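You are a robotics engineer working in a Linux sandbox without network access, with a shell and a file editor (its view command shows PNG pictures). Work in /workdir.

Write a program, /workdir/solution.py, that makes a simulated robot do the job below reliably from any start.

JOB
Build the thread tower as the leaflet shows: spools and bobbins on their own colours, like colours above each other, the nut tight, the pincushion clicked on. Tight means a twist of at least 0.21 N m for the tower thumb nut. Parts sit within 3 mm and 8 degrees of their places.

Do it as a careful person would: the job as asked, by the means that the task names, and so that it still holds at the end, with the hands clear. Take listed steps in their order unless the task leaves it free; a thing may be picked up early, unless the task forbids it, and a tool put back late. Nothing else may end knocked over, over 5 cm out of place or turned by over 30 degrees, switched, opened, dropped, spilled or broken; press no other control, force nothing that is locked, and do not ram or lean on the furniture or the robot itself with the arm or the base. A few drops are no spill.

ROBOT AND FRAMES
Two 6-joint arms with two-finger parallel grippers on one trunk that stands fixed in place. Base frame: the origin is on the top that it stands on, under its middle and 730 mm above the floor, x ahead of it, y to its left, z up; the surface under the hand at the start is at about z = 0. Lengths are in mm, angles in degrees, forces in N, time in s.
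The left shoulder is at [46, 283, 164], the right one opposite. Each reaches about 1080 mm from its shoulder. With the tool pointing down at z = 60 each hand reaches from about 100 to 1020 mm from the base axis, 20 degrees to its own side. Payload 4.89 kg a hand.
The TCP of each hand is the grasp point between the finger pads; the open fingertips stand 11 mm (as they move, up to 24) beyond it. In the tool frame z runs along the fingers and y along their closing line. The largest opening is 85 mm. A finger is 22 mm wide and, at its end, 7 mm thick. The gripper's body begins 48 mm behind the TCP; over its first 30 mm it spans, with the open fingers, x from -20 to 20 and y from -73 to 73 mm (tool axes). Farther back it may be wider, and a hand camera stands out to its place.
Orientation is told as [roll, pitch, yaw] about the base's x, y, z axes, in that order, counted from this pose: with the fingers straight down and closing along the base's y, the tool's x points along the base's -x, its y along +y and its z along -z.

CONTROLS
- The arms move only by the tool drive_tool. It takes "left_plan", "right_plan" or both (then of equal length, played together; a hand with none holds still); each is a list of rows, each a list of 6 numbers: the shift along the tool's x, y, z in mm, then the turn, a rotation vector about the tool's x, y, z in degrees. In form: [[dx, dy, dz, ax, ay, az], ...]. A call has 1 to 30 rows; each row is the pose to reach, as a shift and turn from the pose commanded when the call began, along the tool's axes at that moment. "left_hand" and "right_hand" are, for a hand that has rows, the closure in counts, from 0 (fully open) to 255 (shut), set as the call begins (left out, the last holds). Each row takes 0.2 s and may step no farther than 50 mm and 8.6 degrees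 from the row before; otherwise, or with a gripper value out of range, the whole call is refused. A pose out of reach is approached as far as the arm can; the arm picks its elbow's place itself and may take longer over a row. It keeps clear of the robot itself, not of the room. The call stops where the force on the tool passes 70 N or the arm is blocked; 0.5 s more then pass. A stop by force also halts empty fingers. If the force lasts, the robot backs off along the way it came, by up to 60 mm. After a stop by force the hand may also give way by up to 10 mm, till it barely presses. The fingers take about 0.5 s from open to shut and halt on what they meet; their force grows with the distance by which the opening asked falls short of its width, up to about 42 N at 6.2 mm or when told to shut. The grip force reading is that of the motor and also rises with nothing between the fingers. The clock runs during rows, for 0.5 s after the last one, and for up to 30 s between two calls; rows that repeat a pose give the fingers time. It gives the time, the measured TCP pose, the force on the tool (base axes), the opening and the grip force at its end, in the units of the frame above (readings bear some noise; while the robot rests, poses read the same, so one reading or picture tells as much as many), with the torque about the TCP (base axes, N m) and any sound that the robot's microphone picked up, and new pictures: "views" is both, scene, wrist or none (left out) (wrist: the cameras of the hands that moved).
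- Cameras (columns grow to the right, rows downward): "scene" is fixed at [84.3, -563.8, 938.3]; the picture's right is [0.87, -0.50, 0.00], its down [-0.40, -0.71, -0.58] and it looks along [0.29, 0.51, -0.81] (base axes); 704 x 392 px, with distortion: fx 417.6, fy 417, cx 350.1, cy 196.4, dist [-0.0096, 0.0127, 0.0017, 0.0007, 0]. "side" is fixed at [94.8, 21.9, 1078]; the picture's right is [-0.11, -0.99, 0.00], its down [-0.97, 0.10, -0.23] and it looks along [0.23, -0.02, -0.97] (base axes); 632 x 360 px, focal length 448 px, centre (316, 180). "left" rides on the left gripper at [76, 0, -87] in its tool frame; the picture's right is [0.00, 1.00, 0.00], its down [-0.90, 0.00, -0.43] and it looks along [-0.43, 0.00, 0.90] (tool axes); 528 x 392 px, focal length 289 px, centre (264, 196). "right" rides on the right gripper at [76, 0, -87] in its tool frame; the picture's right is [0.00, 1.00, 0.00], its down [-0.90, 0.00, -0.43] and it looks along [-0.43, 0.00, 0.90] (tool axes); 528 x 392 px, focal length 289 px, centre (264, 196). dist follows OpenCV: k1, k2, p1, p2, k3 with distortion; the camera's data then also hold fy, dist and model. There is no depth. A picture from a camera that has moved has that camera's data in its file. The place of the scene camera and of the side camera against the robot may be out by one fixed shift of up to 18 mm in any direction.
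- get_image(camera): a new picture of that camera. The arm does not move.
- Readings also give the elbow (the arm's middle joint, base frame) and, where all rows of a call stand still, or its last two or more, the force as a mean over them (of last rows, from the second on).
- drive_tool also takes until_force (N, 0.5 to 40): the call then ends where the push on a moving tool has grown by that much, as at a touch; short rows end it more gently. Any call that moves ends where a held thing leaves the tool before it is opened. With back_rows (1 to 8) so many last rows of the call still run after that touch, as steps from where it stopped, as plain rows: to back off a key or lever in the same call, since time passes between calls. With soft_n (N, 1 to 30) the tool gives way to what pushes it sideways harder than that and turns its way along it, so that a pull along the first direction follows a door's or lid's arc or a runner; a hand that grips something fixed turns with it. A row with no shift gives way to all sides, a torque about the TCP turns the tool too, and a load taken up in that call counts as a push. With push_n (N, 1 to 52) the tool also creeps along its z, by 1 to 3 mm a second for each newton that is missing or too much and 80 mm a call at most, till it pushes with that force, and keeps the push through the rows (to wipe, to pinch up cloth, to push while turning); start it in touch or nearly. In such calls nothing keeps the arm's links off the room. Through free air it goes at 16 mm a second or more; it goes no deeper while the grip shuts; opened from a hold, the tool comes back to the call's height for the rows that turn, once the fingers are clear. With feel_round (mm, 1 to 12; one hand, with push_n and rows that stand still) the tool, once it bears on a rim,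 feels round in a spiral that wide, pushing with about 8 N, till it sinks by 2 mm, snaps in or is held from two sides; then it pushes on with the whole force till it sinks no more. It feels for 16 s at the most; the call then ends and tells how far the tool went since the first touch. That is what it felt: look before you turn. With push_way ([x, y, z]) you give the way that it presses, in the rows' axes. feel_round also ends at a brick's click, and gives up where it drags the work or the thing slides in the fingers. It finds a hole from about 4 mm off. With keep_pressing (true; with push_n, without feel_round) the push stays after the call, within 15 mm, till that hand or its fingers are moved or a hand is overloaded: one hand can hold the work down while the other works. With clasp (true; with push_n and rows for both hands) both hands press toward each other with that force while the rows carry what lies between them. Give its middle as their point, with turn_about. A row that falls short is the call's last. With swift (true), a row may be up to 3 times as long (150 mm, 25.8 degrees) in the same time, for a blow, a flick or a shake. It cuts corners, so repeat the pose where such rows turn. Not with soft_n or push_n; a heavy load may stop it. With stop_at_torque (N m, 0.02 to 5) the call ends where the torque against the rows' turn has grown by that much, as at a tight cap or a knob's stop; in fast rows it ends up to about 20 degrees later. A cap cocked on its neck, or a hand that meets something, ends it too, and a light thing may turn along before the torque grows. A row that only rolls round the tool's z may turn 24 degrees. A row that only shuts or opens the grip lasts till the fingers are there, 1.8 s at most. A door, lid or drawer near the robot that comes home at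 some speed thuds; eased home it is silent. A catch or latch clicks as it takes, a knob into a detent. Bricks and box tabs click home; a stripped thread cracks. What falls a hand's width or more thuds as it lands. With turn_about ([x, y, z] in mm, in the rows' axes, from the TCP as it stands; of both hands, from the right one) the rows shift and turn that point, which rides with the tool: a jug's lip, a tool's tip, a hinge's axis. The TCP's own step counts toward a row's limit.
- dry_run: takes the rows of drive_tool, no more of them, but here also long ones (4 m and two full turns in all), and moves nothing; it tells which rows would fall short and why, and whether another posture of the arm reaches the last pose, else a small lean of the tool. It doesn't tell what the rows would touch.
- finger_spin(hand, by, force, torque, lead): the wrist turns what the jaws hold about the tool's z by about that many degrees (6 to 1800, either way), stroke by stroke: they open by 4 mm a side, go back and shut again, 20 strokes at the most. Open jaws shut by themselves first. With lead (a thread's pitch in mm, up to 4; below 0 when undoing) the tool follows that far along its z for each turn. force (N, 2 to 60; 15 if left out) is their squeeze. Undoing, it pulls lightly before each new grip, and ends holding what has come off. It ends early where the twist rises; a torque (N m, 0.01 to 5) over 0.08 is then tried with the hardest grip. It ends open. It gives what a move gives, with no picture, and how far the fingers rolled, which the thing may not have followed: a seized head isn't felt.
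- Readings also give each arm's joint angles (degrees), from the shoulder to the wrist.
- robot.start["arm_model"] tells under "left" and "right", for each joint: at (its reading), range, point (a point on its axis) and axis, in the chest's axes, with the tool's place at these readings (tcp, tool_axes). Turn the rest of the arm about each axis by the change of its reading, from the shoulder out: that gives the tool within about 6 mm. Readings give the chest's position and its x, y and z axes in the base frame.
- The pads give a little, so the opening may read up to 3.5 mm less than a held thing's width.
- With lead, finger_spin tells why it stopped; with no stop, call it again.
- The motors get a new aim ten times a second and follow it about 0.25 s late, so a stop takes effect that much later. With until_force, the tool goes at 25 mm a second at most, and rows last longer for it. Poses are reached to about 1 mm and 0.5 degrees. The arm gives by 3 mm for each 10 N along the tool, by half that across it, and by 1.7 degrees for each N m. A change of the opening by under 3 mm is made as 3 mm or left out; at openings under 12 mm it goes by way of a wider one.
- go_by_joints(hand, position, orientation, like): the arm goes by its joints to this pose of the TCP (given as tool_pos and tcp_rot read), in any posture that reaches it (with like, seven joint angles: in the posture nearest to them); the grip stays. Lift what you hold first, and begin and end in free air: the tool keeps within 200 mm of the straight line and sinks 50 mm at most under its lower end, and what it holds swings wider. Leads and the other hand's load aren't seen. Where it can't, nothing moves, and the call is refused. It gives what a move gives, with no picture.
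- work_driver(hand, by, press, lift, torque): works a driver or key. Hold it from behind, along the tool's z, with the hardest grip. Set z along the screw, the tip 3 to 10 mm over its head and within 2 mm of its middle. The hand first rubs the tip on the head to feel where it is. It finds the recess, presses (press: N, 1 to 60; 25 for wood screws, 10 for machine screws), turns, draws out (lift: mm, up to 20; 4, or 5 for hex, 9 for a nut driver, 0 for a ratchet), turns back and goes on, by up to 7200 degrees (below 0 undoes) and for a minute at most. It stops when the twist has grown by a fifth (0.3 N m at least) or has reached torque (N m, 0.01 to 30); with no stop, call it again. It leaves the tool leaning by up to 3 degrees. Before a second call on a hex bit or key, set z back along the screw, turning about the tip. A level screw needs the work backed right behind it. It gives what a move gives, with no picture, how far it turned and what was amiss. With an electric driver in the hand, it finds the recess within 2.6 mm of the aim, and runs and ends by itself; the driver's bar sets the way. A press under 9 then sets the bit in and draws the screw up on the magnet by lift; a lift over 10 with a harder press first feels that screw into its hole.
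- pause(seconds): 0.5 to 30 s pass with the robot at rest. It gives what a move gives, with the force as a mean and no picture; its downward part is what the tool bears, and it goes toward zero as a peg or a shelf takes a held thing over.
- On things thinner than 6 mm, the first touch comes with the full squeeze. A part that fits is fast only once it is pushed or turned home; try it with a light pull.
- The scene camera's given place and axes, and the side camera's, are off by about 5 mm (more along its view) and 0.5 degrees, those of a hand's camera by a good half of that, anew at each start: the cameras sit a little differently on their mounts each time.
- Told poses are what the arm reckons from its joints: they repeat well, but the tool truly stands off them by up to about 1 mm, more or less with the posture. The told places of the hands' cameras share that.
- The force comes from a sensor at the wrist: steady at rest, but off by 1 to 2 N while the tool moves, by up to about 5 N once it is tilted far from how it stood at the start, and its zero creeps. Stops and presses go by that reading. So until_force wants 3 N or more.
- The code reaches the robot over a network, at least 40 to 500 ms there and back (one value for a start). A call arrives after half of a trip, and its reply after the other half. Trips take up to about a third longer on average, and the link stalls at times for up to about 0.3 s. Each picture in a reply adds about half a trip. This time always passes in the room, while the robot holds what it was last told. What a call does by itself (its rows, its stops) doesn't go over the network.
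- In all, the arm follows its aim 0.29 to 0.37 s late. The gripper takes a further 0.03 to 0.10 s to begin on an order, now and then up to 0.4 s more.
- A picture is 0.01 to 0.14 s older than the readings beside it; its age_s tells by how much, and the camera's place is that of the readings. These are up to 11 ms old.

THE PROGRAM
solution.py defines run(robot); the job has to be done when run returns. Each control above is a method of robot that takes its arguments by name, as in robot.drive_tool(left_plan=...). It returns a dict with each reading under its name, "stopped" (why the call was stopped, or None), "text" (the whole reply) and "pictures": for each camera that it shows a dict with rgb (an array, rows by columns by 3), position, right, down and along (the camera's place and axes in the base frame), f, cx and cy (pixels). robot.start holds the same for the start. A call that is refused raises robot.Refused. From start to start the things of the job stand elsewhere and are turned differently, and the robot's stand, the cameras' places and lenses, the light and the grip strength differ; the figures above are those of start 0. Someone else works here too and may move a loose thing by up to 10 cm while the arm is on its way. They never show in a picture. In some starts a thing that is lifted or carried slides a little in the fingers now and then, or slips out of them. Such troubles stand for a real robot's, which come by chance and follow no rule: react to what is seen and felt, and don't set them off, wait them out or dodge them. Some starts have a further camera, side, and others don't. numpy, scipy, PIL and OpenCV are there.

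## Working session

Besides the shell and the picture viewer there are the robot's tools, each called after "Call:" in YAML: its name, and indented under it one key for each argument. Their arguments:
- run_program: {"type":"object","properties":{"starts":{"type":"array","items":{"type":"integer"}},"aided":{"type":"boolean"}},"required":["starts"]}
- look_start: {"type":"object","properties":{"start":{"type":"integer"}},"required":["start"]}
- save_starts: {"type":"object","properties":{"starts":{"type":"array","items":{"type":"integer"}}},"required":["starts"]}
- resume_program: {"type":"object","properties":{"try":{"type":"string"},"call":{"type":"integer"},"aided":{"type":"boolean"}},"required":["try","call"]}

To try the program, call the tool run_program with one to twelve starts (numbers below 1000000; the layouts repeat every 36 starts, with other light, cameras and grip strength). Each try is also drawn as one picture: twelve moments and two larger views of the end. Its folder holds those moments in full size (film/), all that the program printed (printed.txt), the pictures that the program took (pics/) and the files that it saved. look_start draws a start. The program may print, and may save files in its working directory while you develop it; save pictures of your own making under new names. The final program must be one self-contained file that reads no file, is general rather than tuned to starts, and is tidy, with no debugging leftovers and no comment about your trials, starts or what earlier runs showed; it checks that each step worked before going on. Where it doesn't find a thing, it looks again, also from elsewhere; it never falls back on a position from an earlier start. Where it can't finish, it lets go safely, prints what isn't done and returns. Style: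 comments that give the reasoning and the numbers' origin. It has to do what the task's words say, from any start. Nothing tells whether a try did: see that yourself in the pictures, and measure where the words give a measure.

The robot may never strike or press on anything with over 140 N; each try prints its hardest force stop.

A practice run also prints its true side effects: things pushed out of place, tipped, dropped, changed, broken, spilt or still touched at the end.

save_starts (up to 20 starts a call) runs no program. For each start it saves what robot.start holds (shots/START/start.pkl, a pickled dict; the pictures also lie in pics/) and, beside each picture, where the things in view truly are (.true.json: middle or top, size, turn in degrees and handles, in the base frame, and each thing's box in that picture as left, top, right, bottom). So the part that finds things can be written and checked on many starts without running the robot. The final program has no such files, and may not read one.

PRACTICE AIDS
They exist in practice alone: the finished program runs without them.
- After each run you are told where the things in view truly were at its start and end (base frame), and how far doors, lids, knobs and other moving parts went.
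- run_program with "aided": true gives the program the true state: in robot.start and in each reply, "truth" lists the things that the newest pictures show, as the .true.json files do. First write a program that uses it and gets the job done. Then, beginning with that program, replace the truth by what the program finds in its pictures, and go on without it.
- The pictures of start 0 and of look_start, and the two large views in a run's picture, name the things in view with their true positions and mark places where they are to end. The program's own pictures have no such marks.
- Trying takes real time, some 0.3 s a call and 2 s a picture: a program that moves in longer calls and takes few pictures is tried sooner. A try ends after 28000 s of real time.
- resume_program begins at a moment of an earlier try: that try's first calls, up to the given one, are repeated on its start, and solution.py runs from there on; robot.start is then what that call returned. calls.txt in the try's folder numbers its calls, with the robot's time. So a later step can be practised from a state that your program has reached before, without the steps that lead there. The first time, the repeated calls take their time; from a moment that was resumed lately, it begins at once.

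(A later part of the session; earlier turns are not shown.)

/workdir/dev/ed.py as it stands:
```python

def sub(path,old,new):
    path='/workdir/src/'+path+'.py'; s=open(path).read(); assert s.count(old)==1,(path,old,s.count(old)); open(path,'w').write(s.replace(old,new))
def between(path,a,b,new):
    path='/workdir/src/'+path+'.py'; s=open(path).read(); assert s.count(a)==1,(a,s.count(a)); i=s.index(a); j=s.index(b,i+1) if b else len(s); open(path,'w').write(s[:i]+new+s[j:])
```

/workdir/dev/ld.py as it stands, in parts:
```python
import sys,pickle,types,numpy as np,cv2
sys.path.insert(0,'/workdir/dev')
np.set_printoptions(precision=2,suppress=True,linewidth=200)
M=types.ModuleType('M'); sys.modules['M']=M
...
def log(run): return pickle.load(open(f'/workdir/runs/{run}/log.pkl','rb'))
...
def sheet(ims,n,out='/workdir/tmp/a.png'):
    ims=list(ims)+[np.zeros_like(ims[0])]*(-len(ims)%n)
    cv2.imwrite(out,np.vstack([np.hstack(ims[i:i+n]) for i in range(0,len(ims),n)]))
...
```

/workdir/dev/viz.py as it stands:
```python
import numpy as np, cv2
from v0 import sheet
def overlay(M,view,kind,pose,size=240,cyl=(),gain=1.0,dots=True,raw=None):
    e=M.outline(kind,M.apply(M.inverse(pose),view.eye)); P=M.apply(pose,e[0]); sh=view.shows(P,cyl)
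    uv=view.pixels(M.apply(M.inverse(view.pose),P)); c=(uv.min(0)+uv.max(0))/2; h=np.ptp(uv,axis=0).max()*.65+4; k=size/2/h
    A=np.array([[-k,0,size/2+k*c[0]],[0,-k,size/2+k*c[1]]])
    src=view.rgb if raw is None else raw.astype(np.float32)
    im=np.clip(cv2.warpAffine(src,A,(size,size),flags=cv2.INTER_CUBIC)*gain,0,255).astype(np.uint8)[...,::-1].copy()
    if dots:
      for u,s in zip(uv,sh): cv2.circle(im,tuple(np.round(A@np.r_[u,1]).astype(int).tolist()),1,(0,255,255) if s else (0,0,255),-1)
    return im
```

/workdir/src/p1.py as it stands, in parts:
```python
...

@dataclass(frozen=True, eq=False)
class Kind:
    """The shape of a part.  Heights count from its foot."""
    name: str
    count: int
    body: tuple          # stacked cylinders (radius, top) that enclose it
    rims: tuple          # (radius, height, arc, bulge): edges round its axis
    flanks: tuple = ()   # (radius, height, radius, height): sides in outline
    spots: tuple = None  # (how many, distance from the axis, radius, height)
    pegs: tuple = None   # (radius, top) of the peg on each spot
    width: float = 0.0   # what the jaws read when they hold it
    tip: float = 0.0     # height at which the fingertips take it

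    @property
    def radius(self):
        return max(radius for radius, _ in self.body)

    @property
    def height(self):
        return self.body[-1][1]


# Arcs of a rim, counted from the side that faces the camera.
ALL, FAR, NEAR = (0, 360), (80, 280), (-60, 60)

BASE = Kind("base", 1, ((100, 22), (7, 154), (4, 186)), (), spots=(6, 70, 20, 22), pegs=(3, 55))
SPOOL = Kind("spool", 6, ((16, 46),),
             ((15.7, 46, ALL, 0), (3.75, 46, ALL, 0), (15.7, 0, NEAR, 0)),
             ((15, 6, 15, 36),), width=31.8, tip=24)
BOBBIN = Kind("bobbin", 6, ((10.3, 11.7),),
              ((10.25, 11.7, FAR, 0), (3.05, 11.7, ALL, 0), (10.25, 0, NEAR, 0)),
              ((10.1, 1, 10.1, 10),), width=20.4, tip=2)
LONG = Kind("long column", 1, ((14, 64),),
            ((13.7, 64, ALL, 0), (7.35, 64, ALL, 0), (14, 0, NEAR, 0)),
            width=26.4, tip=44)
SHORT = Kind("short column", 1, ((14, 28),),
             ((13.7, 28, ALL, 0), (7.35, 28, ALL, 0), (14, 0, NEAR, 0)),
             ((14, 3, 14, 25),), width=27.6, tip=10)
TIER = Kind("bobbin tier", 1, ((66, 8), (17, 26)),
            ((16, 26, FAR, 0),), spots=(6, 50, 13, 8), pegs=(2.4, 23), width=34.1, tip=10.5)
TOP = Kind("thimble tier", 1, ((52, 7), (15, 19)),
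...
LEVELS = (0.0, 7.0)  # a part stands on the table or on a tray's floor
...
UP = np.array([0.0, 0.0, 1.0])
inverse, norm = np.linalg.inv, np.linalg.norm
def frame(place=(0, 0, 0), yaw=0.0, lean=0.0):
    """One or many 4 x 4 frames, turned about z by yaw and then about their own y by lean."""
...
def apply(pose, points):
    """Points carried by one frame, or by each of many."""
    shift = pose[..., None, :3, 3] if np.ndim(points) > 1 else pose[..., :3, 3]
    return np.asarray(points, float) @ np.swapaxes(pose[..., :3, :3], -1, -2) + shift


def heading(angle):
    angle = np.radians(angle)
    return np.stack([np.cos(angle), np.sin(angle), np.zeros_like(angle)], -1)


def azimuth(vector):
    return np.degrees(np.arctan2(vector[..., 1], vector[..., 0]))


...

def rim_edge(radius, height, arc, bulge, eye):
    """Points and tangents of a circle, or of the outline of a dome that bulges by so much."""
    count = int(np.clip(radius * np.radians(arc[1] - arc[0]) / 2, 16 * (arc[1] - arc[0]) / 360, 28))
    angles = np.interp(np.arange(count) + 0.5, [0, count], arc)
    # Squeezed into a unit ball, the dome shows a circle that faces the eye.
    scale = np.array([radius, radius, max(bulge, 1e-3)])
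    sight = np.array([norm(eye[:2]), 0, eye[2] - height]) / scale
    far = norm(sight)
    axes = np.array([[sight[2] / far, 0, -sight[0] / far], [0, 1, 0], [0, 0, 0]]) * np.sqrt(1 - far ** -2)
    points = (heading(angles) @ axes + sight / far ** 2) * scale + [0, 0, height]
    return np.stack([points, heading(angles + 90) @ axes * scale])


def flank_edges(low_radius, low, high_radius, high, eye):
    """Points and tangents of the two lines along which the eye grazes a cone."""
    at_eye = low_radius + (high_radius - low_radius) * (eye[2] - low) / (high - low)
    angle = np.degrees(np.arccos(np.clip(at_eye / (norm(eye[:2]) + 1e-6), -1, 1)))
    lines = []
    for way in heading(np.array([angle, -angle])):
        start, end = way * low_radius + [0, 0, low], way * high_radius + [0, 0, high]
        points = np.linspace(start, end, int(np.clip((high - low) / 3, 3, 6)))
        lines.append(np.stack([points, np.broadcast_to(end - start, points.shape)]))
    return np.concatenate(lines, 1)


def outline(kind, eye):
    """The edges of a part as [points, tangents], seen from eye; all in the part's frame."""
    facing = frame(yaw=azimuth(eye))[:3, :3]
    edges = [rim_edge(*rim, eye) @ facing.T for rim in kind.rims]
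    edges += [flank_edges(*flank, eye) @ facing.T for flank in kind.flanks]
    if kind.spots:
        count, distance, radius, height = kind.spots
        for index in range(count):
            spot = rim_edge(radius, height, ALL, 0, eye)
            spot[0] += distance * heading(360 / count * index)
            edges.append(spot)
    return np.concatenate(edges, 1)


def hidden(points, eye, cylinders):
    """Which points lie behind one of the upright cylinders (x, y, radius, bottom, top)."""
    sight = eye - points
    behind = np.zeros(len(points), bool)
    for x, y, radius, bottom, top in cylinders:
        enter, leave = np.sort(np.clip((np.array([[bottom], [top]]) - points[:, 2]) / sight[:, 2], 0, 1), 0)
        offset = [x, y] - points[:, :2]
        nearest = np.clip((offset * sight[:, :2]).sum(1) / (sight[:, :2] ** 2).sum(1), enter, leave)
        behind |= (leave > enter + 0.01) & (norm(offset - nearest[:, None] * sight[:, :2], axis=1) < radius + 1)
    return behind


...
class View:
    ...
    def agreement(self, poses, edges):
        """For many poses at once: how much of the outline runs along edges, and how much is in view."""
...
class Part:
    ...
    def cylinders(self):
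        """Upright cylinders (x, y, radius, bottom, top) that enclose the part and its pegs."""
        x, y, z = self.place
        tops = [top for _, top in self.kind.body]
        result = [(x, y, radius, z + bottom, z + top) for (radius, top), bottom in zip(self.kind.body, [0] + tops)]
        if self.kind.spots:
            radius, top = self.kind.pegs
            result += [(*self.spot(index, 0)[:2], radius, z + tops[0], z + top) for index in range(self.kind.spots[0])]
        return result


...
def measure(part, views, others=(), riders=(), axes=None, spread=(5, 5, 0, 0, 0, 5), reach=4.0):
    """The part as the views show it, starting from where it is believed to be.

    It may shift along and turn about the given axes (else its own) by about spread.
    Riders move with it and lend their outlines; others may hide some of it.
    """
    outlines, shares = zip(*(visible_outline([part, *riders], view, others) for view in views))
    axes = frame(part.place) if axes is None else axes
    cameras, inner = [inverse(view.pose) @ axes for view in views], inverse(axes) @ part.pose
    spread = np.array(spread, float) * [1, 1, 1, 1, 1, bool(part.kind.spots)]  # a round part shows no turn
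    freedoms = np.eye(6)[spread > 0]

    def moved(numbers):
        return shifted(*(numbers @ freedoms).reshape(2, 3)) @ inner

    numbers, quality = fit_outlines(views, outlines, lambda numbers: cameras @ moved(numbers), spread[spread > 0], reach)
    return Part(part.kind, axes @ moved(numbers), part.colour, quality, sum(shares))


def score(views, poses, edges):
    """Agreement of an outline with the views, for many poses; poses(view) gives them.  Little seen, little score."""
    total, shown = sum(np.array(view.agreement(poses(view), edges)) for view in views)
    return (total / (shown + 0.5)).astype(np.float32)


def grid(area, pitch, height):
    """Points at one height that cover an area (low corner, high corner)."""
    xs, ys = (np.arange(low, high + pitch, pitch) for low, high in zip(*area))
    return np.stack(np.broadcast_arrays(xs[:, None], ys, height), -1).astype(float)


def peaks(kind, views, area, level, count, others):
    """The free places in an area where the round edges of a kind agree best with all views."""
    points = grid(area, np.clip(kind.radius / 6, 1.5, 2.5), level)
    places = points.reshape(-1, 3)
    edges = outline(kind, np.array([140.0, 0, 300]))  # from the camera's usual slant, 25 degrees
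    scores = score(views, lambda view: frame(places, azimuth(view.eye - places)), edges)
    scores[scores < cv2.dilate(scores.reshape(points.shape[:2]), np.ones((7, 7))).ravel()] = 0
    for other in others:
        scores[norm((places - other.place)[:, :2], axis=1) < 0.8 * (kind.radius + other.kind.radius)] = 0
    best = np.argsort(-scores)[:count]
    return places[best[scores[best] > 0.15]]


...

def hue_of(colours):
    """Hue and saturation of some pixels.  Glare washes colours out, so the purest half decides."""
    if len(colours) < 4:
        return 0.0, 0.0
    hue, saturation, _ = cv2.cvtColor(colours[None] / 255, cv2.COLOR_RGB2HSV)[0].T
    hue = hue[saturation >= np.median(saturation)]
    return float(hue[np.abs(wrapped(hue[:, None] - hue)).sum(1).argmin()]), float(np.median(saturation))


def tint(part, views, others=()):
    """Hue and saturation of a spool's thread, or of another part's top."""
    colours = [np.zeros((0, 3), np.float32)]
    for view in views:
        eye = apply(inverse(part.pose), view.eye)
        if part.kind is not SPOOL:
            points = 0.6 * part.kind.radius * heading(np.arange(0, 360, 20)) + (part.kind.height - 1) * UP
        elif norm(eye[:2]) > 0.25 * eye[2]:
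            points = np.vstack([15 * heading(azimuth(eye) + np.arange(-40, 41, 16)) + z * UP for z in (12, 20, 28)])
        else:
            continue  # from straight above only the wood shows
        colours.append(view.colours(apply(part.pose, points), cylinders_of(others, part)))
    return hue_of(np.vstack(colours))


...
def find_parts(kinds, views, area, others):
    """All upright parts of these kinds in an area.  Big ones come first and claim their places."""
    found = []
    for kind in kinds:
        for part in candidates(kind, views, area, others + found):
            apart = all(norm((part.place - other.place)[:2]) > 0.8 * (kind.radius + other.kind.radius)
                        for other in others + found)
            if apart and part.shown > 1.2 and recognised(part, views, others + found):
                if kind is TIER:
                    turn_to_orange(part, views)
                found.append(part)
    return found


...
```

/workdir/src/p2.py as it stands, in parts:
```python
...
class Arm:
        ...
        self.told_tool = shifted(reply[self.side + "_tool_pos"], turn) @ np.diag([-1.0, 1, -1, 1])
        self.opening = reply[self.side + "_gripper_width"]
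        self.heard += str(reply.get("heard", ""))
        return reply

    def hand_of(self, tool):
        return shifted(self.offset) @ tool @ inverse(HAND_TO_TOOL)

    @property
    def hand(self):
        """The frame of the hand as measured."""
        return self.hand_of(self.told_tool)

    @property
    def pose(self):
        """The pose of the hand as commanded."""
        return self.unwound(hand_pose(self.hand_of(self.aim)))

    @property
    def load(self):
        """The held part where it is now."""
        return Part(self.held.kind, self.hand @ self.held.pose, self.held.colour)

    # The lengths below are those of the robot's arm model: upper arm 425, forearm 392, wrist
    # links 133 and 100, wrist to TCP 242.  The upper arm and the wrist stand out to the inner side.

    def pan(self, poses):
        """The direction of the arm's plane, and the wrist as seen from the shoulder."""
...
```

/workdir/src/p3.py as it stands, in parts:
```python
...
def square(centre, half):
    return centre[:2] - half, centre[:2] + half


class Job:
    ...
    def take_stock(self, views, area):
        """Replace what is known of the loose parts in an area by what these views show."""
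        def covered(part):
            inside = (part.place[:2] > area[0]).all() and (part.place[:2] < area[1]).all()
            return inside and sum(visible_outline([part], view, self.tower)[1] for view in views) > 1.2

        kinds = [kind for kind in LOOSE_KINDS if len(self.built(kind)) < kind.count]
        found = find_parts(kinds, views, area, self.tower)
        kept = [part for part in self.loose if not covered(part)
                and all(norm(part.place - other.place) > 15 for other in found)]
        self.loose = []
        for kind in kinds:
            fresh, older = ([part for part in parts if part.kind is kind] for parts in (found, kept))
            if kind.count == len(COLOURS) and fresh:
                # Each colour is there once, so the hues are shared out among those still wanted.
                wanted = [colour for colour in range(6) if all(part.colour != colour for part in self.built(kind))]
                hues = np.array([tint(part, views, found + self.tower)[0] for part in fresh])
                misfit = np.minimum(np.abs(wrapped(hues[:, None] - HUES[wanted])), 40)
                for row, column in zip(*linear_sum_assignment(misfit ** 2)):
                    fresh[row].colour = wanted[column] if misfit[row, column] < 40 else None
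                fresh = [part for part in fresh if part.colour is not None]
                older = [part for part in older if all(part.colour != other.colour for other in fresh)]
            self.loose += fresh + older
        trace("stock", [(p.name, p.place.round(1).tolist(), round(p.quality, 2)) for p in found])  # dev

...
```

View /workdir/tmp/a.png

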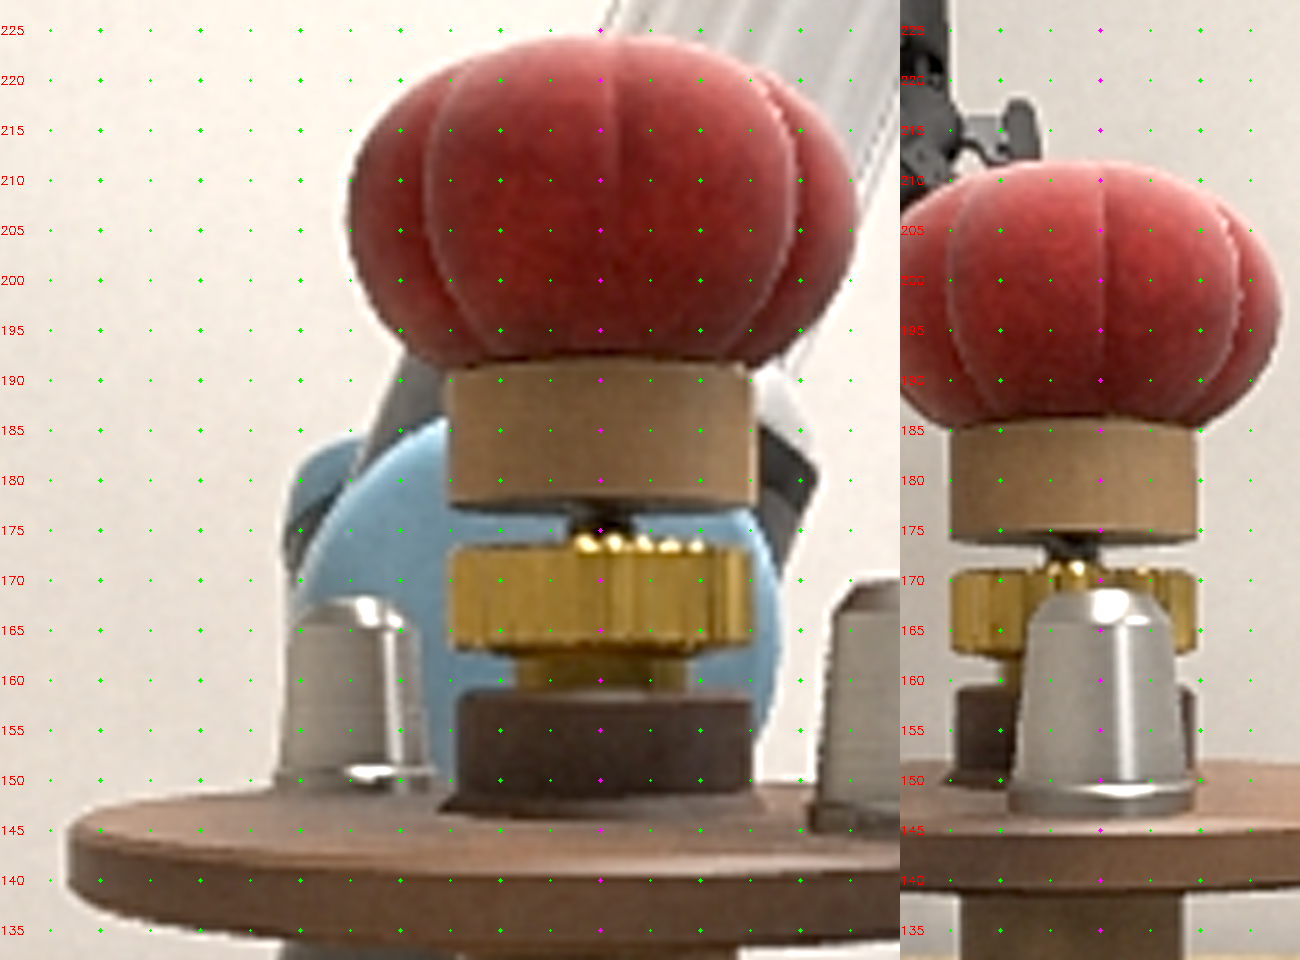

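```bash
cd /workdir && cp -r src tmp/src_v1 && python3 - <<'EOF'
import sys; sys.path.insert(0,'/workdir/dev')
from ed import *
between('p1','@dataclass(frozen=True, eq=False)\nclass Kind','LOOSE_KINDS','''@dataclass(frozen=True, eq=False)
class Kind:
    """The shape of a part.  Heights count from its foot."""
    name: str
    count: int
    body: tuple              # stacked cylinders (radius, top) that enclose it
    rims: tuple = ()         # (radius, height, arc seen from above, arc seen from below): edges round its axis
    flanks: tuple = ()       # (radius, height, radius, height): straight sides
    dome: tuple = None       # (radius, height, half thickness) of a flattened ball
    spots: tuple = None      # (how many, distance from the axis, radius, height) of discs or peg tops
    pegs: tuple = None       # (radius, top) of the peg on each spot
    width: float = 0.0       # what the jaws read when they hold it
    tip: float = 0.0         # height at which the fingertips take it
    falls: tuple = ()        # tilts at which it can come to rest after a fall
    two_ended: bool = False  # the same either way up

    @property
    def radius(self):
        return max(radius for radius, _ in self.body)

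    @property
    def height(self):
        return self.body[-1][1]

    def underside(self, tilt):
        """How far its lowest point lies below its middle at a tilt."""
        cos, sin = np.cos(np.radians(tilt)), np.sin(np.radians(tilt))
        rings = [(self.body[0][0], 0, 0), self.dome or (0, 0, 0)] + [(*rim[:2], 0) for rim in self.rims]
        return max(np.hypot(radius * sin, bulge * cos) + (self.height / 2 - z) * cos for radius, z, bulge in rings)


# Arcs of a rim, counted from the side that faces the camera.
ALL, FAR, NEAR, NONE = (0, 360), (80, 280), (-60, 60), (0, 0)


def tube_ends(radius, bore, height, arc=ALL):
    return (radius, height, arc, NEAR), (bore, height, ALL, NONE), (radius, 0, NEAR, arc), (bore, 0, NONE, ALL)


BASE = Kind("base", 1, ((100, 22), (7, 154), (4, 186)), spots=(6, 70, 20, 22), pegs=(3, 55))
SPOOL = Kind("spool", 6, ((16, 46),), width=31.3, tip=24, falls=(90,), two_ended=True,
             rims=tube_ends(15.7, 3.75, 46) + ((15, 3, NEAR, NONE), (15, 43, NONE, NEAR)),
             flanks=((15, 5, 15, 41),))
BOBBIN = Kind("bobbin", 6, ((10.3, 11.7),), width=20.2, tip=2, falls=(90,), two_ended=True,
              rims=tube_ends(10.25, 3.05, 11.7, FAR), flanks=((10.1, 1.5, 10.1, 10.2),))
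LONG = Kind("long column", 1, ((14, 64),), width=26.6, tip=44, falls=(90,), two_ended=True,
            rims=tube_ends(13.8, 7.35, 64),
            flanks=((13.9, 4, 13, 18), (11.6, 28, 11.6, 36), (13, 46, 13.9, 60)))
SHORT = Kind("short column", 1, ((14, 28),), width=27.2, tip=10, falls=(90,), two_ended=True,
             rims=tube_ends(13.8, 7.35, 28), flanks=((14, 3, 14, 25),))
TIER = Kind("bobbin tier", 1, ((66, 8), (17, 26)), width=33.6, tip=10.5,
            rims=((16, 26, FAR, NONE),), spots=(6, 50, 13, 8), pegs=(2.4, 23))
TOP = Kind("thimble tier", 1, ((52, 6), (15, 18)), width=29.5, tip=9,
           rims=((52, 6, FAR, NONE), (52, 0, NEAR, NONE), (14.2, 18, ALL, NONE), (6.5, 18, ALL, NONE)),
           spots=(2, 39, 4.2, 18), pegs=(4.5, 19))
NUT = Kind("thumb nut", 1, ((8.5, 5), (14.7, 15)), width=28.8, tip=3, falls=(90, 180),
           rims=((14.6, 15, ALL, NEAR), (4, 15, ALL, NONE), (14.6, 5, NEAR, ALL),
                 (8.5, 0, NONE, ALL), (4, 0, NONE, ALL)),
           flanks=((14.6, 6, 14.6, 14),))
THIMBLE = Kind("thimble", 2, ((9.4, 22),), width=17.0, tip=3, falls=(97, 180),
               rims=((5.1, 21.7, ALL, NEAR), (7.1, 18.3, NEAR, NONE), (9.3, 0, NEAR, ALL), (7.3, 0, NONE, ALL)),
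               flanks=((8.3, 4, 7.2, 17),))
CUSHION = Kind("pincushion", 1, ((15.2, 13), (26, 47)), width=50.0, tip=15, falls=(70, 180),
               rims=((15.2, 0, NEAR, ALL), (4.5, 0, NONE, ALL), (15.2, 14, NEAR, NEAR)),
               flanks=((15.2, 1, 15.2, 12),), dome=(25.4, 29, 18))
''')
between('p1','def rim_edge(','def flank_edges','''def rim_edge(radius, height, arc=ALL):
    """Points, about 2 mm apart, and tangents of a circle's arc."""
    count = int(np.clip(radius * np.radians(arc[1] - arc[0]) / 2, 16 * (arc[1] - arc[0]) / 360, 28))
    angles = np.interp(np.arange(count) + 0.5, [0, count], arc)
    return np.stack([radius * heading(angles) + height * UP, heading(angles + 90)])


def with_dome(edges, radius, height, bulge, eye):
    """Add a dome's outline to the edges that it doesn't hide.  Stretched to a unit ball, it shows a circle."""
    scale = np.array([radius, radius, bulge])
    sight, points = (eye - height * UP) / scale, (edges[0] - height * UP) / scale
    far = norm(sight)
    circle = rim_edge(radius, 0) / radius @ frame(lean=90 - azimuth(sight[::2]))[:3, :3].T * np.sqrt(1 - far ** -2)
    circle[0] += sight / far ** 2 + height * UP / scale
    ways = (sight - points) / norm(sight - points, axis=1, keepdims=True)
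    passes = norm(points - np.minimum((points * ways).sum(1, keepdims=True), 0) * ways, axis=1)
    return np.concatenate([edges[:, passes > 0.99], circle * scale], 1)


''')
sub('p1','(high - low) / 3, 3, 6)','(high - low) / 2.5, 3, 10)')
between('p1','    facing = frame(yaw=azimuth(eye))[:3, :3]','def hidden','''    ahead = np.array([norm(eye[:2]), 0, eye[2]])
    edges = [rim_edge(radius, height, above if eye[2] > height else below) for radius, height, above, below in kind.rims]
    edges = np.concatenate([np.zeros((2, 0, 3))] + edges + [flank_edges(*flank, ahead) for flank in kind.flanks], 1)
    if kind.dome:
        edges = with_dome(edges, *kind.dome, ahead)
    edges = [edges @ frame(yaw=azimuth(eye))[:3, :3].T]
    if kind.spots:
        count, distance, radius, height = kind.spots
        for index in range(count):
            edges.append(rim_edge(radius, height))
            edges[-1][0] += distance * heading(360 / count * index)
    return np.concatenate(edges, 1)


''')
sub('p1','''    @property
    def yaw(self):
        return azimuth(self.pose[:3, 0])
''','''    @property
    def middle(self):
        return apply(self.pose, self.kind.height / 2 * UP)

    @property
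    def yaw(self):
        return azimuth(self.pose[:3, 0])

    @property
    def tilt(self):
        return np.degrees(np.arctan2(norm(self.pose[:2, 2]), self.pose[2, 2]))
''')
sub('p1','''        x, y, z = self.place
''','''        if self.tilt > 20:
            radius = np.hypot(self.kind.radius, self.kind.height / 6)
            thirds = apply(self.pose, np.outer([1, 3, 5], self.kind.height / 6 * UP))
            return [(x, y, radius, 0, max(z + self.kind.radius, self.place[2])) for x, y, z in thirds]
        x, y, z = self.place
''')
sub('p1','''    It may shift along and turn about the given axes (else its own) by about spread.''','''    It may shift along and turn about the given axes (else the robot's, through its middle) by about spread.''')
sub('p1','axes = frame(part.place) if axes is None else axes','axes = frame(part.middle) if axes is None else axes')
sub('p1','''    spread = np.array(spread, float) * [1, 1, 1, 1, 1, bool(part.kind.spots)]  # a round part shows no turn
''','''    spread = np.array(spread, float)
    if not part.kind.spots and abs(part.tilt - 90) > 70:
        spread[5] = 0  # a round part on its end shows no turn
''')
between('p1','def score(views','def grid','''def score(agreements):
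    """One figure from several views' agreements with an outline.  Little seen, little score."""
    total, shown = np.sum(agreements, 0)
    return (total / (shown + 0.5)).astype(np.float32)


def round_agreement(kind, view, places, axis):
    """A view's agreement with a round part at many places.  Its outline depends only on the slant of the sight."""
    sight = view.eye - places
    across = np.cross(axis, sight) + 1e-6
    far = norm(across, axis=1)
    poses = frame(places)
    poses[:, :3, 1], poses[:, :3, 2] = across / far[:, None], axis
    poses[:, :3, 0] = np.cross(poses[:, :3, 1], axis)
    slants = 8 * np.round(np.degrees(np.arctan2(far, sight @ axis)) / 8)
    result = np.zeros((2, len(places)))
    for slant in np.unique(slants):
        alike = slants == slant
        eye = norm(sight[alike], axis=1).mean() * frame(lean=slant)[:3, 2]
        result[:, alike] = view.agreement(poses[alike], outline(kind, eye))
    return result


''')
between('p1','def peaks(','def hue_of','''def crowds(kind, tilt, middles, other):
    """Whether a part with its middle there would take up another's room."""
    half, other_half = (kind.radius if abs(tilt - 90) > 70 else min(kind.radius, kind.height / 2)
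                        for kind, tilt in ((kind, tilt), (other.kind, other.tilt)))
    return norm((middles - other.middle)[..., :2], axis=-1) < max(half, other_half) + 0.3 * min(half, other_half)


def peaks(kind, views, area, level, tilt, count, others):
    """The poses in an area's free places where a round part, resting at a tilt, agrees best with all views."""
    points = grid(area, np.clip(kind.radius / 6, 1.5, 2.5), level + kind.underside(tilt))
    middles = points.reshape(-1, 3)
    yaws = np.arange(0.0, (180 if kind.two_ended else 360) if tilt % 180 else 1, 12)
    axes = frame(np.zeros((len(yaws), 3)), yaws, tilt)[:, :3, 2]
    scores = np.array([score([round_agreement(kind, view, middles - kind.height / 2 * axis, axis) for view in views])
                       for axis in axes])
    turns, scores = scores.argmax(0), scores.max(0)
    scores[scores < cv2.dilate(scores.reshape(points.shape[:2]), np.ones((7, 7))).ravel()] = 0
    for other in others:
        scores[crowds(kind, tilt, middles, other)] = 0
    best = np.argsort(-scores)[:min(count, (scores > 0.15).sum())]
    return frame(middles[best] - kind.height / 2 * axes[turns[best]], yaws[turns[best]], tilt)


def candidates(kind, views, area, others=(), levels=LEVELS, tilts=(0,), count=None):
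    """Likely parts of a kind in an area, the best first."""
    poses = []
    for level in levels:
        if not kind.spots:
            poses += [pose for tilt in tilts
                      for pose in peaks(kind, views, area, level, tilt, count or kind.count + 3, others)]
            continue
        # Find one colour disc, or else the rims, and then try every turn about that place.
        spots, distance, radius, height = kind.spots
        rims, distance = (((radius, height, ALL, NONE),), distance) if spots == 6 else (kind.rims, 0)
        seeds = peaks(Kind("seed", 1, (rims[0][:2],), rims), views, area, level, 0, 2 * spots, others)[:, :3, 3]
        if len(seeds):
            yaws = np.tile(np.arange(0.0, 360, 2), len(seeds))
            tries = frame(np.repeat(seeds, 180, 0) - distance * heading(yaws), yaws)
            poses.append(tries[score([view.agreement(tries, outline(kind, 300 * UP)) for view in views]).argmax()])
    return sorted((measure(Part(kind, pose), views, others) for pose in poses), key=lambda part: -part.quality)


''')
between('p1','    """Hue and saturation of a spool\'s thread','        colours.append(view.colours(apply(part.pose','''    """Hue and saturation of a part's side, if it is a spool or lies there, and else of its upper end."""
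    kind, colours = part.kind, [np.zeros((0, 3), np.float32)]
    for view in views:
        eye = apply(inverse(part.pose), view.eye)
        if kind is not SPOOL and abs(part.tilt - 90) > 45:
            points = 0.6 * kind.radius * heading(np.arange(0, 360, 20)) + (kind.height - 1) * (eye[2] > 0) * UP
        elif norm(eye[:2]) > 0.25 * eye[2]:
            points = np.vstack([0.9 * kind.radius * heading(azimuth(eye) + np.arange(-40, 41, 16)) + z * UP
                                for z in kind.height * np.array([0.26, 0.43, 0.6])])
        else:
            continue  # from straight above only the spool's wood shows
''')
sub('p1','''            apart = all(norm((part.place - other.place)[:2]) > 0.8 * (kind.radius + other.kind.radius)
                        for other in others + found)
''','''            apart = not any(crowds(kind, part.tilt, part.middle, other) for other in others + found)
''')
EOF
cat > dev/t3.py <<'EOF'
import sys,time; sys.path.insert(0,'/workdir/dev')
from ld import *
ims=[];res=[]
for s in sys.argv[2:]:
    L=log(f'017_start{s}'); meta=L[-1][2]; base=M.Part(M.BASE,meta['base'])
    for name,side,place,ids in meta['shots']:
        kind=[k for k in M.LOOSE_KINDS if name.endswith(k.name)][0]
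        vs=[view(L,i,meta['cal']) for i in ids]; t=time.process_time()
        c=M.candidates(kind,vs[:3],M.square(place,130),[base],tilts=(0,)+kind.falls if kind.count<6 else kind.falls)
        t=time.process_time()-t
        if not c: print(s,name,'none'); continue
        b=c[0]; rival=[p for p in c if M.norm(p.middle-b.middle)>15][:2]; alt=[p for p in c if M.norm(p.middle-b.middle)<15 and (p.pose[:3,2]@b.pose[:3,2])<0.8][:1]
        f=M.measure(b,vs[3:],spread=(3,3,3,10,10,10))
        tr=[x for v in vs[:3] for x in v.truth if x['name'].endswith(kind.name)]
        tr=min(tr,key=lambda x:M.norm(x['centre']-b.middle)) if tr else None
        print(s,name,'%.1fs'%t,'q %.2f tilt %d'%(b.quality,b.tilt),b.middle.round(0),'rivals',['%.2f'%p.quality for p in rival],'alt',['%.2f/%d'%(p.quality,p.tilt) for p in alt],'| close q %.2f sh %.1f tilt %.0f'%(f.quality,f.shown,f.tilt),(f.middle-b.middle).round(1),'tint %d %.2f'%M.tint(b,vs[:3]),'| true',tr and ((tr['centre']-b.middle).round(0),tr['tilt']))
        res.append((s,kind.name,ids,f.pose,f.quality))
        ims+=[overlay(M,v,kind,f.pose,130,raw=v.raw,gain=1.3) for v in vs[3:]]
sheet(ims,12,sys.argv[1]+'.png'); pickle.dump(res,open(sys.argv[1]+'.pkl','wb'))
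EOF
(python3 dev/t3.py tmp/f1 0 2 > tmp/o1 2>&1 & python3 dev/t3.py tmp/f2 5 10 > tmp/o2 2>&1; wait); cat tmp/o1 tmp/o2 | sed 's/array//; s/  */ /g'
```

```text
0 green bobbin 8.3s q 0.67 tilt 90 [466. 209. 10.] rivals ['0.52', '0.50'] alt [] | close q 0.59 sh 3.0 tilt 95 [-0.4 -0.6 0.6] tint 127 0.50 | true (([ 1., -2., -0.]), 90)
0 orange bobbin 7.2s q 0.51 tilt 90 [309. 298. 10.] rivals ['0.51', '0.50'] alt [] | close q 0.43 sh 3.0 tilt 103 [-0.9 -0. 0.2] tint 264 0.45 | true (([-2., -3., 3.]), 0)
0 thimble 21.4s q 0.50 tilt 97 [ 310. -384. 15.] rivals ['0.46', '0.46'] alt [] | close q 0.47 sh 3.0 tilt 96 [-0.9 -0.6 -2. ] tint 43 0.04 | true None
0 orange spool 6.2s q 0.83 tilt 90 [350. 328. 23.] rivals ['0.42', '0.40'] alt [] | close q 0.77 sh 3.0 tilt 90 [ 0. -0.3 0.4] tint 18 0.80 | true (([ 1., -2., -1.]), 90)
0 thumb nut 12.8s q 0.86 tilt 0 [ 311. -316. 14.] rivals ['0.60', '0.52'] alt ['0.61/180'] | close q 0.85 sh 3.0 tilt 1 [ 0.2 0.3 -2.2] tint 42 0.68 | true None
0 pincushion 9.0s q 0.85 tilt 70 [ 423. -221. 30.] rivals ['0.46', '0.44'] alt ['0.55/0'] | close q 0.78 sh 3.0 tilt 64 [ 0.7 0. -0. ] tint 359 0.48 | true None
0 thimble tier 1.1s q 0.83 tilt 0 [ 276. -236. 16.] rivals [] alt [] | close q 0.81 sh 3.0 tilt 1 [-0.1 -0.1 -0.1] tint 23 0.33 | true None
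0 bobbin tier 0.4s q 0.91 tilt 0 [ 415. -366. 20.] rivals [] alt [] | close q 0.85 sh 3.0 tilt 1 [-0.4 -0.2 -0.3] tint 22 0.35 | true (([-0., -1., 0.]), 0)
2 yellow bobbin 6.4s q 0.50 tilt 90 [274. 198. 17.] rivals ['0.50', '0.49'] alt [] | close q 0.38 sh 2.0 tilt 98 [-0.5 -0.5 -1.2] tint 222 0.41 | true (([-2., -2., -4.]), 0)
2 orange bobbin 6.6s q 0.57 tilt 90 [392. 264. 17.] rivals ['0.54', '0.53'] alt [] | close q 0.41 sh 3.0 tilt 90 [0. 0.1 0.2] tint 48 0.64 | true (([ 1., -1., -0.]), 90)
2 thimble 17.2s q 0.53 tilt 180 [270. 196. 11.] rivals ['0.52', '0.52'] alt ['0.46/97'] | close q 0.45 sh 3.0 tilt 169 [-1.2 1.2 -1.1] tint 222 0.53 | true None
2 thimble 18.3s q 0.63 tilt 0 [ 308. -406. 18.] rivals ['0.51', '0.51'] alt ['0.48/180'] | close q 0.73 sh 3.0 tilt 1 [ 0.3 -0.3 -0. ] tint 35 0.12 | true None
2 short column 6.1s q 0.51 tilt 0 [273. 194. 14.] rivals ['0.51', '0.48'] alt [] | close q 0.37 sh 3.0 tilt 3 [-0.6 -0.2 0.3] tint 222 0.26 | true (([ 59., -90., 11.]), 70)
2 long column 8.7s q 0.80 tilt 90 [317. 168. 21.] rivals ['0.42', '0.39'] alt [] | close q 0.79 sh 3.0 tilt 90 [ 0. 0.2 -1.1] tint 33 0.51 | true (([ 1., -1., -1.]), 90)
2 orange spool 6.5s q 0.81 tilt 90 [527. 180. 16.] rivals ['0.45', '0.45'] alt [] | close q 0.80 sh 3.0 tilt 90 [ 0. -0.1 -0.8] tint 19 0.83 | true (([ 1., -1., -1.]), 90)
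2 thumb nut 12.3s q 0.91 tilt 0 [ 264. -345. 14.] rivals ['0.61', '0.54'] alt ['0.60/180'] | close q 0.90 sh 3.0 tilt 2 [ 0.3 0. -1.2] tint 39 0.71 | true None
2 pincushion 16.3s q 0.86 tilt 180 [ 404. -291. 30.] rivals ['0.43', '0.41'] alt ['0.75/0'] | close q 0.81 sh 3.0 tilt 179 [ 0.2 -0.5 -1. ] tint 26 0.48 | true None
2 thimble tier 1.2s q 0.72 tilt 0 [ 282. -229. 16.] rivals [] alt [] | close q 0.79 sh 3.0 tilt 3 [-0. 0.1 2.5] tint 23 0.44 | true None
2 bobbin tier 0.3s q 0.94 tilt 0 [ 413. -377. 20.] rivals [] alt [] | close q 0.95 sh 3.0 tilt 0 [-0.2 -0.2 0.3] tint 23 0.42 | true (([ 1., -0., 0.]), 0)
5 yellow bobbin 8.4s q 0.52 tilt 90 [359. 247. 17.] rivals ['0.50', '0.50'] alt [] | close q 0.47 sh 2.0 tilt 67 [ 0.7 -0.4 -2.7] tint 47 0.83 | true (([ 1., -1., -4.]), 0)
5 green bobbin 7.2s q 0.53 tilt 90 [413. 417. 17.] rivals ['0.52', '0.47'] alt [] | close q 0.47 sh 2.9 tilt 87 [ 2.8 0.5 -2.6] tint 47 0.88 | true (([ 72., -88., -11.]), 0)
5 orange bobbin 7.2s q 0.49 tilt 90 [320. 268. 17.] rivals ['0.49', '0.48'] alt ['0.46/90'] | close q 0.48 sh 3.0 tilt 83 [ 1.1 -0. -1.4] tint 17 0.78 | true (([ 3., -1., -4.]), 180)
5 thimble 20.9s q 0.55 tilt 180 [358. 249. 11.] rivals ['0.55', '0.51'] alt ['0.49/97'] | close q 0.53 sh 3.0 tilt 169 [-0.4 0.1 1.4] tint 47 0.75 | true None
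5 thimble 20.0s q 0.53 tilt 97 [ 241. -166. 8.] rivals ['0.53', '0.52'] alt [] | close q 0.44 sh 3.0 tilt 89 [-0.6 0.5 -2.3] tint 21 0.36 | true None
5 short column 6.2s q 0.68 tilt 90 [377. 216. 21.] rivals ['0.41', '0.41'] alt ['0.37/0'] | close q 0.77 sh 3.0 tilt 90 [ 0.1 0.3 -0.2] tint 32 0.48 | true (([ 1., -1., -1.]), 90)
5 long column 6.1s q 0.74 tilt 90 [422. 279. 21.] rivals ['0.46', '0.45'] alt [] | close q 0.77 sh 3.0 tilt 90 [ 0.2 0. -0.2] tint 30 0.53 | true (([ 0., -1., 0.]), 90)
5 orange spool 5.7s q 0.79 tilt 90 [359. 384. 23.] rivals ['0.40', '0.40'] alt [] | close q 0.83 sh 3.0 tilt 90 [ 0.2 0.4 -0.2] tint 19 0.83 | true (([ 1., -1., -1.]), 90)
5 thumb nut 9.7s q 0.88 tilt 0 [ 231. -248. 14.] rivals ['0.60', '0.54'] alt ['0.58/180'] | close q 0.82 sh 3.0 tilt 9 [ 1.4 0.2 -1.4] tint 38 0.71 | true None
5 pincushion 8.8s q 0.82 tilt 70 [ 271. -337. 30.] rivals ['0.42', '0.42'] alt ['0.59/0'] | close q 0.76 sh 3.0 tilt 70 [ 0.4 -0.1 -0.1] tint 1 0.56 | true None
5 thimble tier 0.5s q 0.86 tilt 0 [ 275. -137. 16.] rivals [] alt [] | close q 0.80 sh 3.0 tilt 0 [-0.1 -0. 0.1] tint 22 0.42 | true None
5 bobbin tier 0.5s q 0.93 tilt 0 [ 412. -276. 20.] rivals [] alt [] | close q 0.92 sh 3.0 tilt 0 [-0.1 0. 0. ] tint 22 0.42 | true (([ 0., -1., 0.]), 0)
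10 green bobbin 7.8s q 0.63 tilt 90 [431. 198. 17.] rivals ['0.53', '0.53'] alt [] | close q 0.75 sh 3.0 tilt 84 [-0.9 0.5 -1.5] tint 121 0.48 | true (([-1., -2., -0.]), 90)
10 yellow bobbin 6.7s q 0.56 tilt 90 [282. 232. 17.] rivals ['0.52', '0.48'] alt [] | close q 0.66 sh 3.0 tilt 90 [-0.1 -0.3 -0.6] tint 44 0.87 | true (([-2., -1., -0.]), 90)
10 orange bobbin 6.4s q 0.60 tilt 90 [348. 246. 17.] rivals ['0.52', '0.51'] alt [] | close q 0.65 sh 3.0 tilt 90 [ 0.2 0.6 -1.3] tint 18 0.84 | true (([-2., -0., -0.]), 90)
10 thimble 21.8s q 0.82 tilt 180 [305. 179. 18.] rivals ['0.57', '0.52'] alt ['0.48/0'] | close q 0.80 sh 3.0 tilt 177 [-0.3 0.3 0.4] tint 37 0.24 | true None
10 thimble 26.9s q 0.59 tilt 0 [ 248. -319. 18.] rivals ['0.58', '0.58'] alt ['0.41/180'] | close q 0.67 sh 3.0 tilt 1 [-0.3 -0.7 -0.6] tint 39 0.11 | true None
10 short column 3.5s q 0.80 tilt 90 [371. 206. 21.] rivals ['0.47', '0.44'] alt ['0.44/0'] | close q 0.79 sh 3.0 tilt 89 [ 0.1 0.3 -1. ] tint 30 0.52 | true (([-1., -1., -1.]), 90)
10 long column 3.9s q 0.79 tilt 90 [414. 152. 21.] rivals ['0.41', '0.41'] alt [] | close q 0.69 sh 3.0 tilt 91 [ 0.2 0.1 -1.1] tint 31 0.51 | true (([-1., -1., -1.]), 90)
10 orange spool 3.5s q 0.81 tilt 90 [312. 222. 23.] rivals ['0.39', '0.39'] alt [] | close q 0.80 sh 3.0 tilt 90 [ 0.1 -0.4 -0.6] tint 18 0.85 | true (([-1., -1., -1.]), 90)
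10 thumb nut 6.4s q 0.85 tilt 0 [ 310. -395. 14.] rivals ['0.52', '0.52'] alt ['0.60/180'] | close q 0.82 sh 3.0 tilt 1 [ 0.4 -0.4 -1.6] tint 39 0.74 | true None
10 thimble tier 0.3s q 0.81 tilt 0 [ 279. -237. 16.] rivals [] alt [] | close q 0.80 sh 3.0 tilt 0 [ 0.3 -0.3 0.1] tint 24 0.43 | true None
10 bobbin tier 0.2s q 0.91 tilt 0 [ 416. -372. 20.] rivals [] alt [] | close q 0.90 sh 3.0 tilt 0 [ 0.1 -0.3 -0.1] tint 24 0.43 | true (([-1., -1., 0.]), 0)
```

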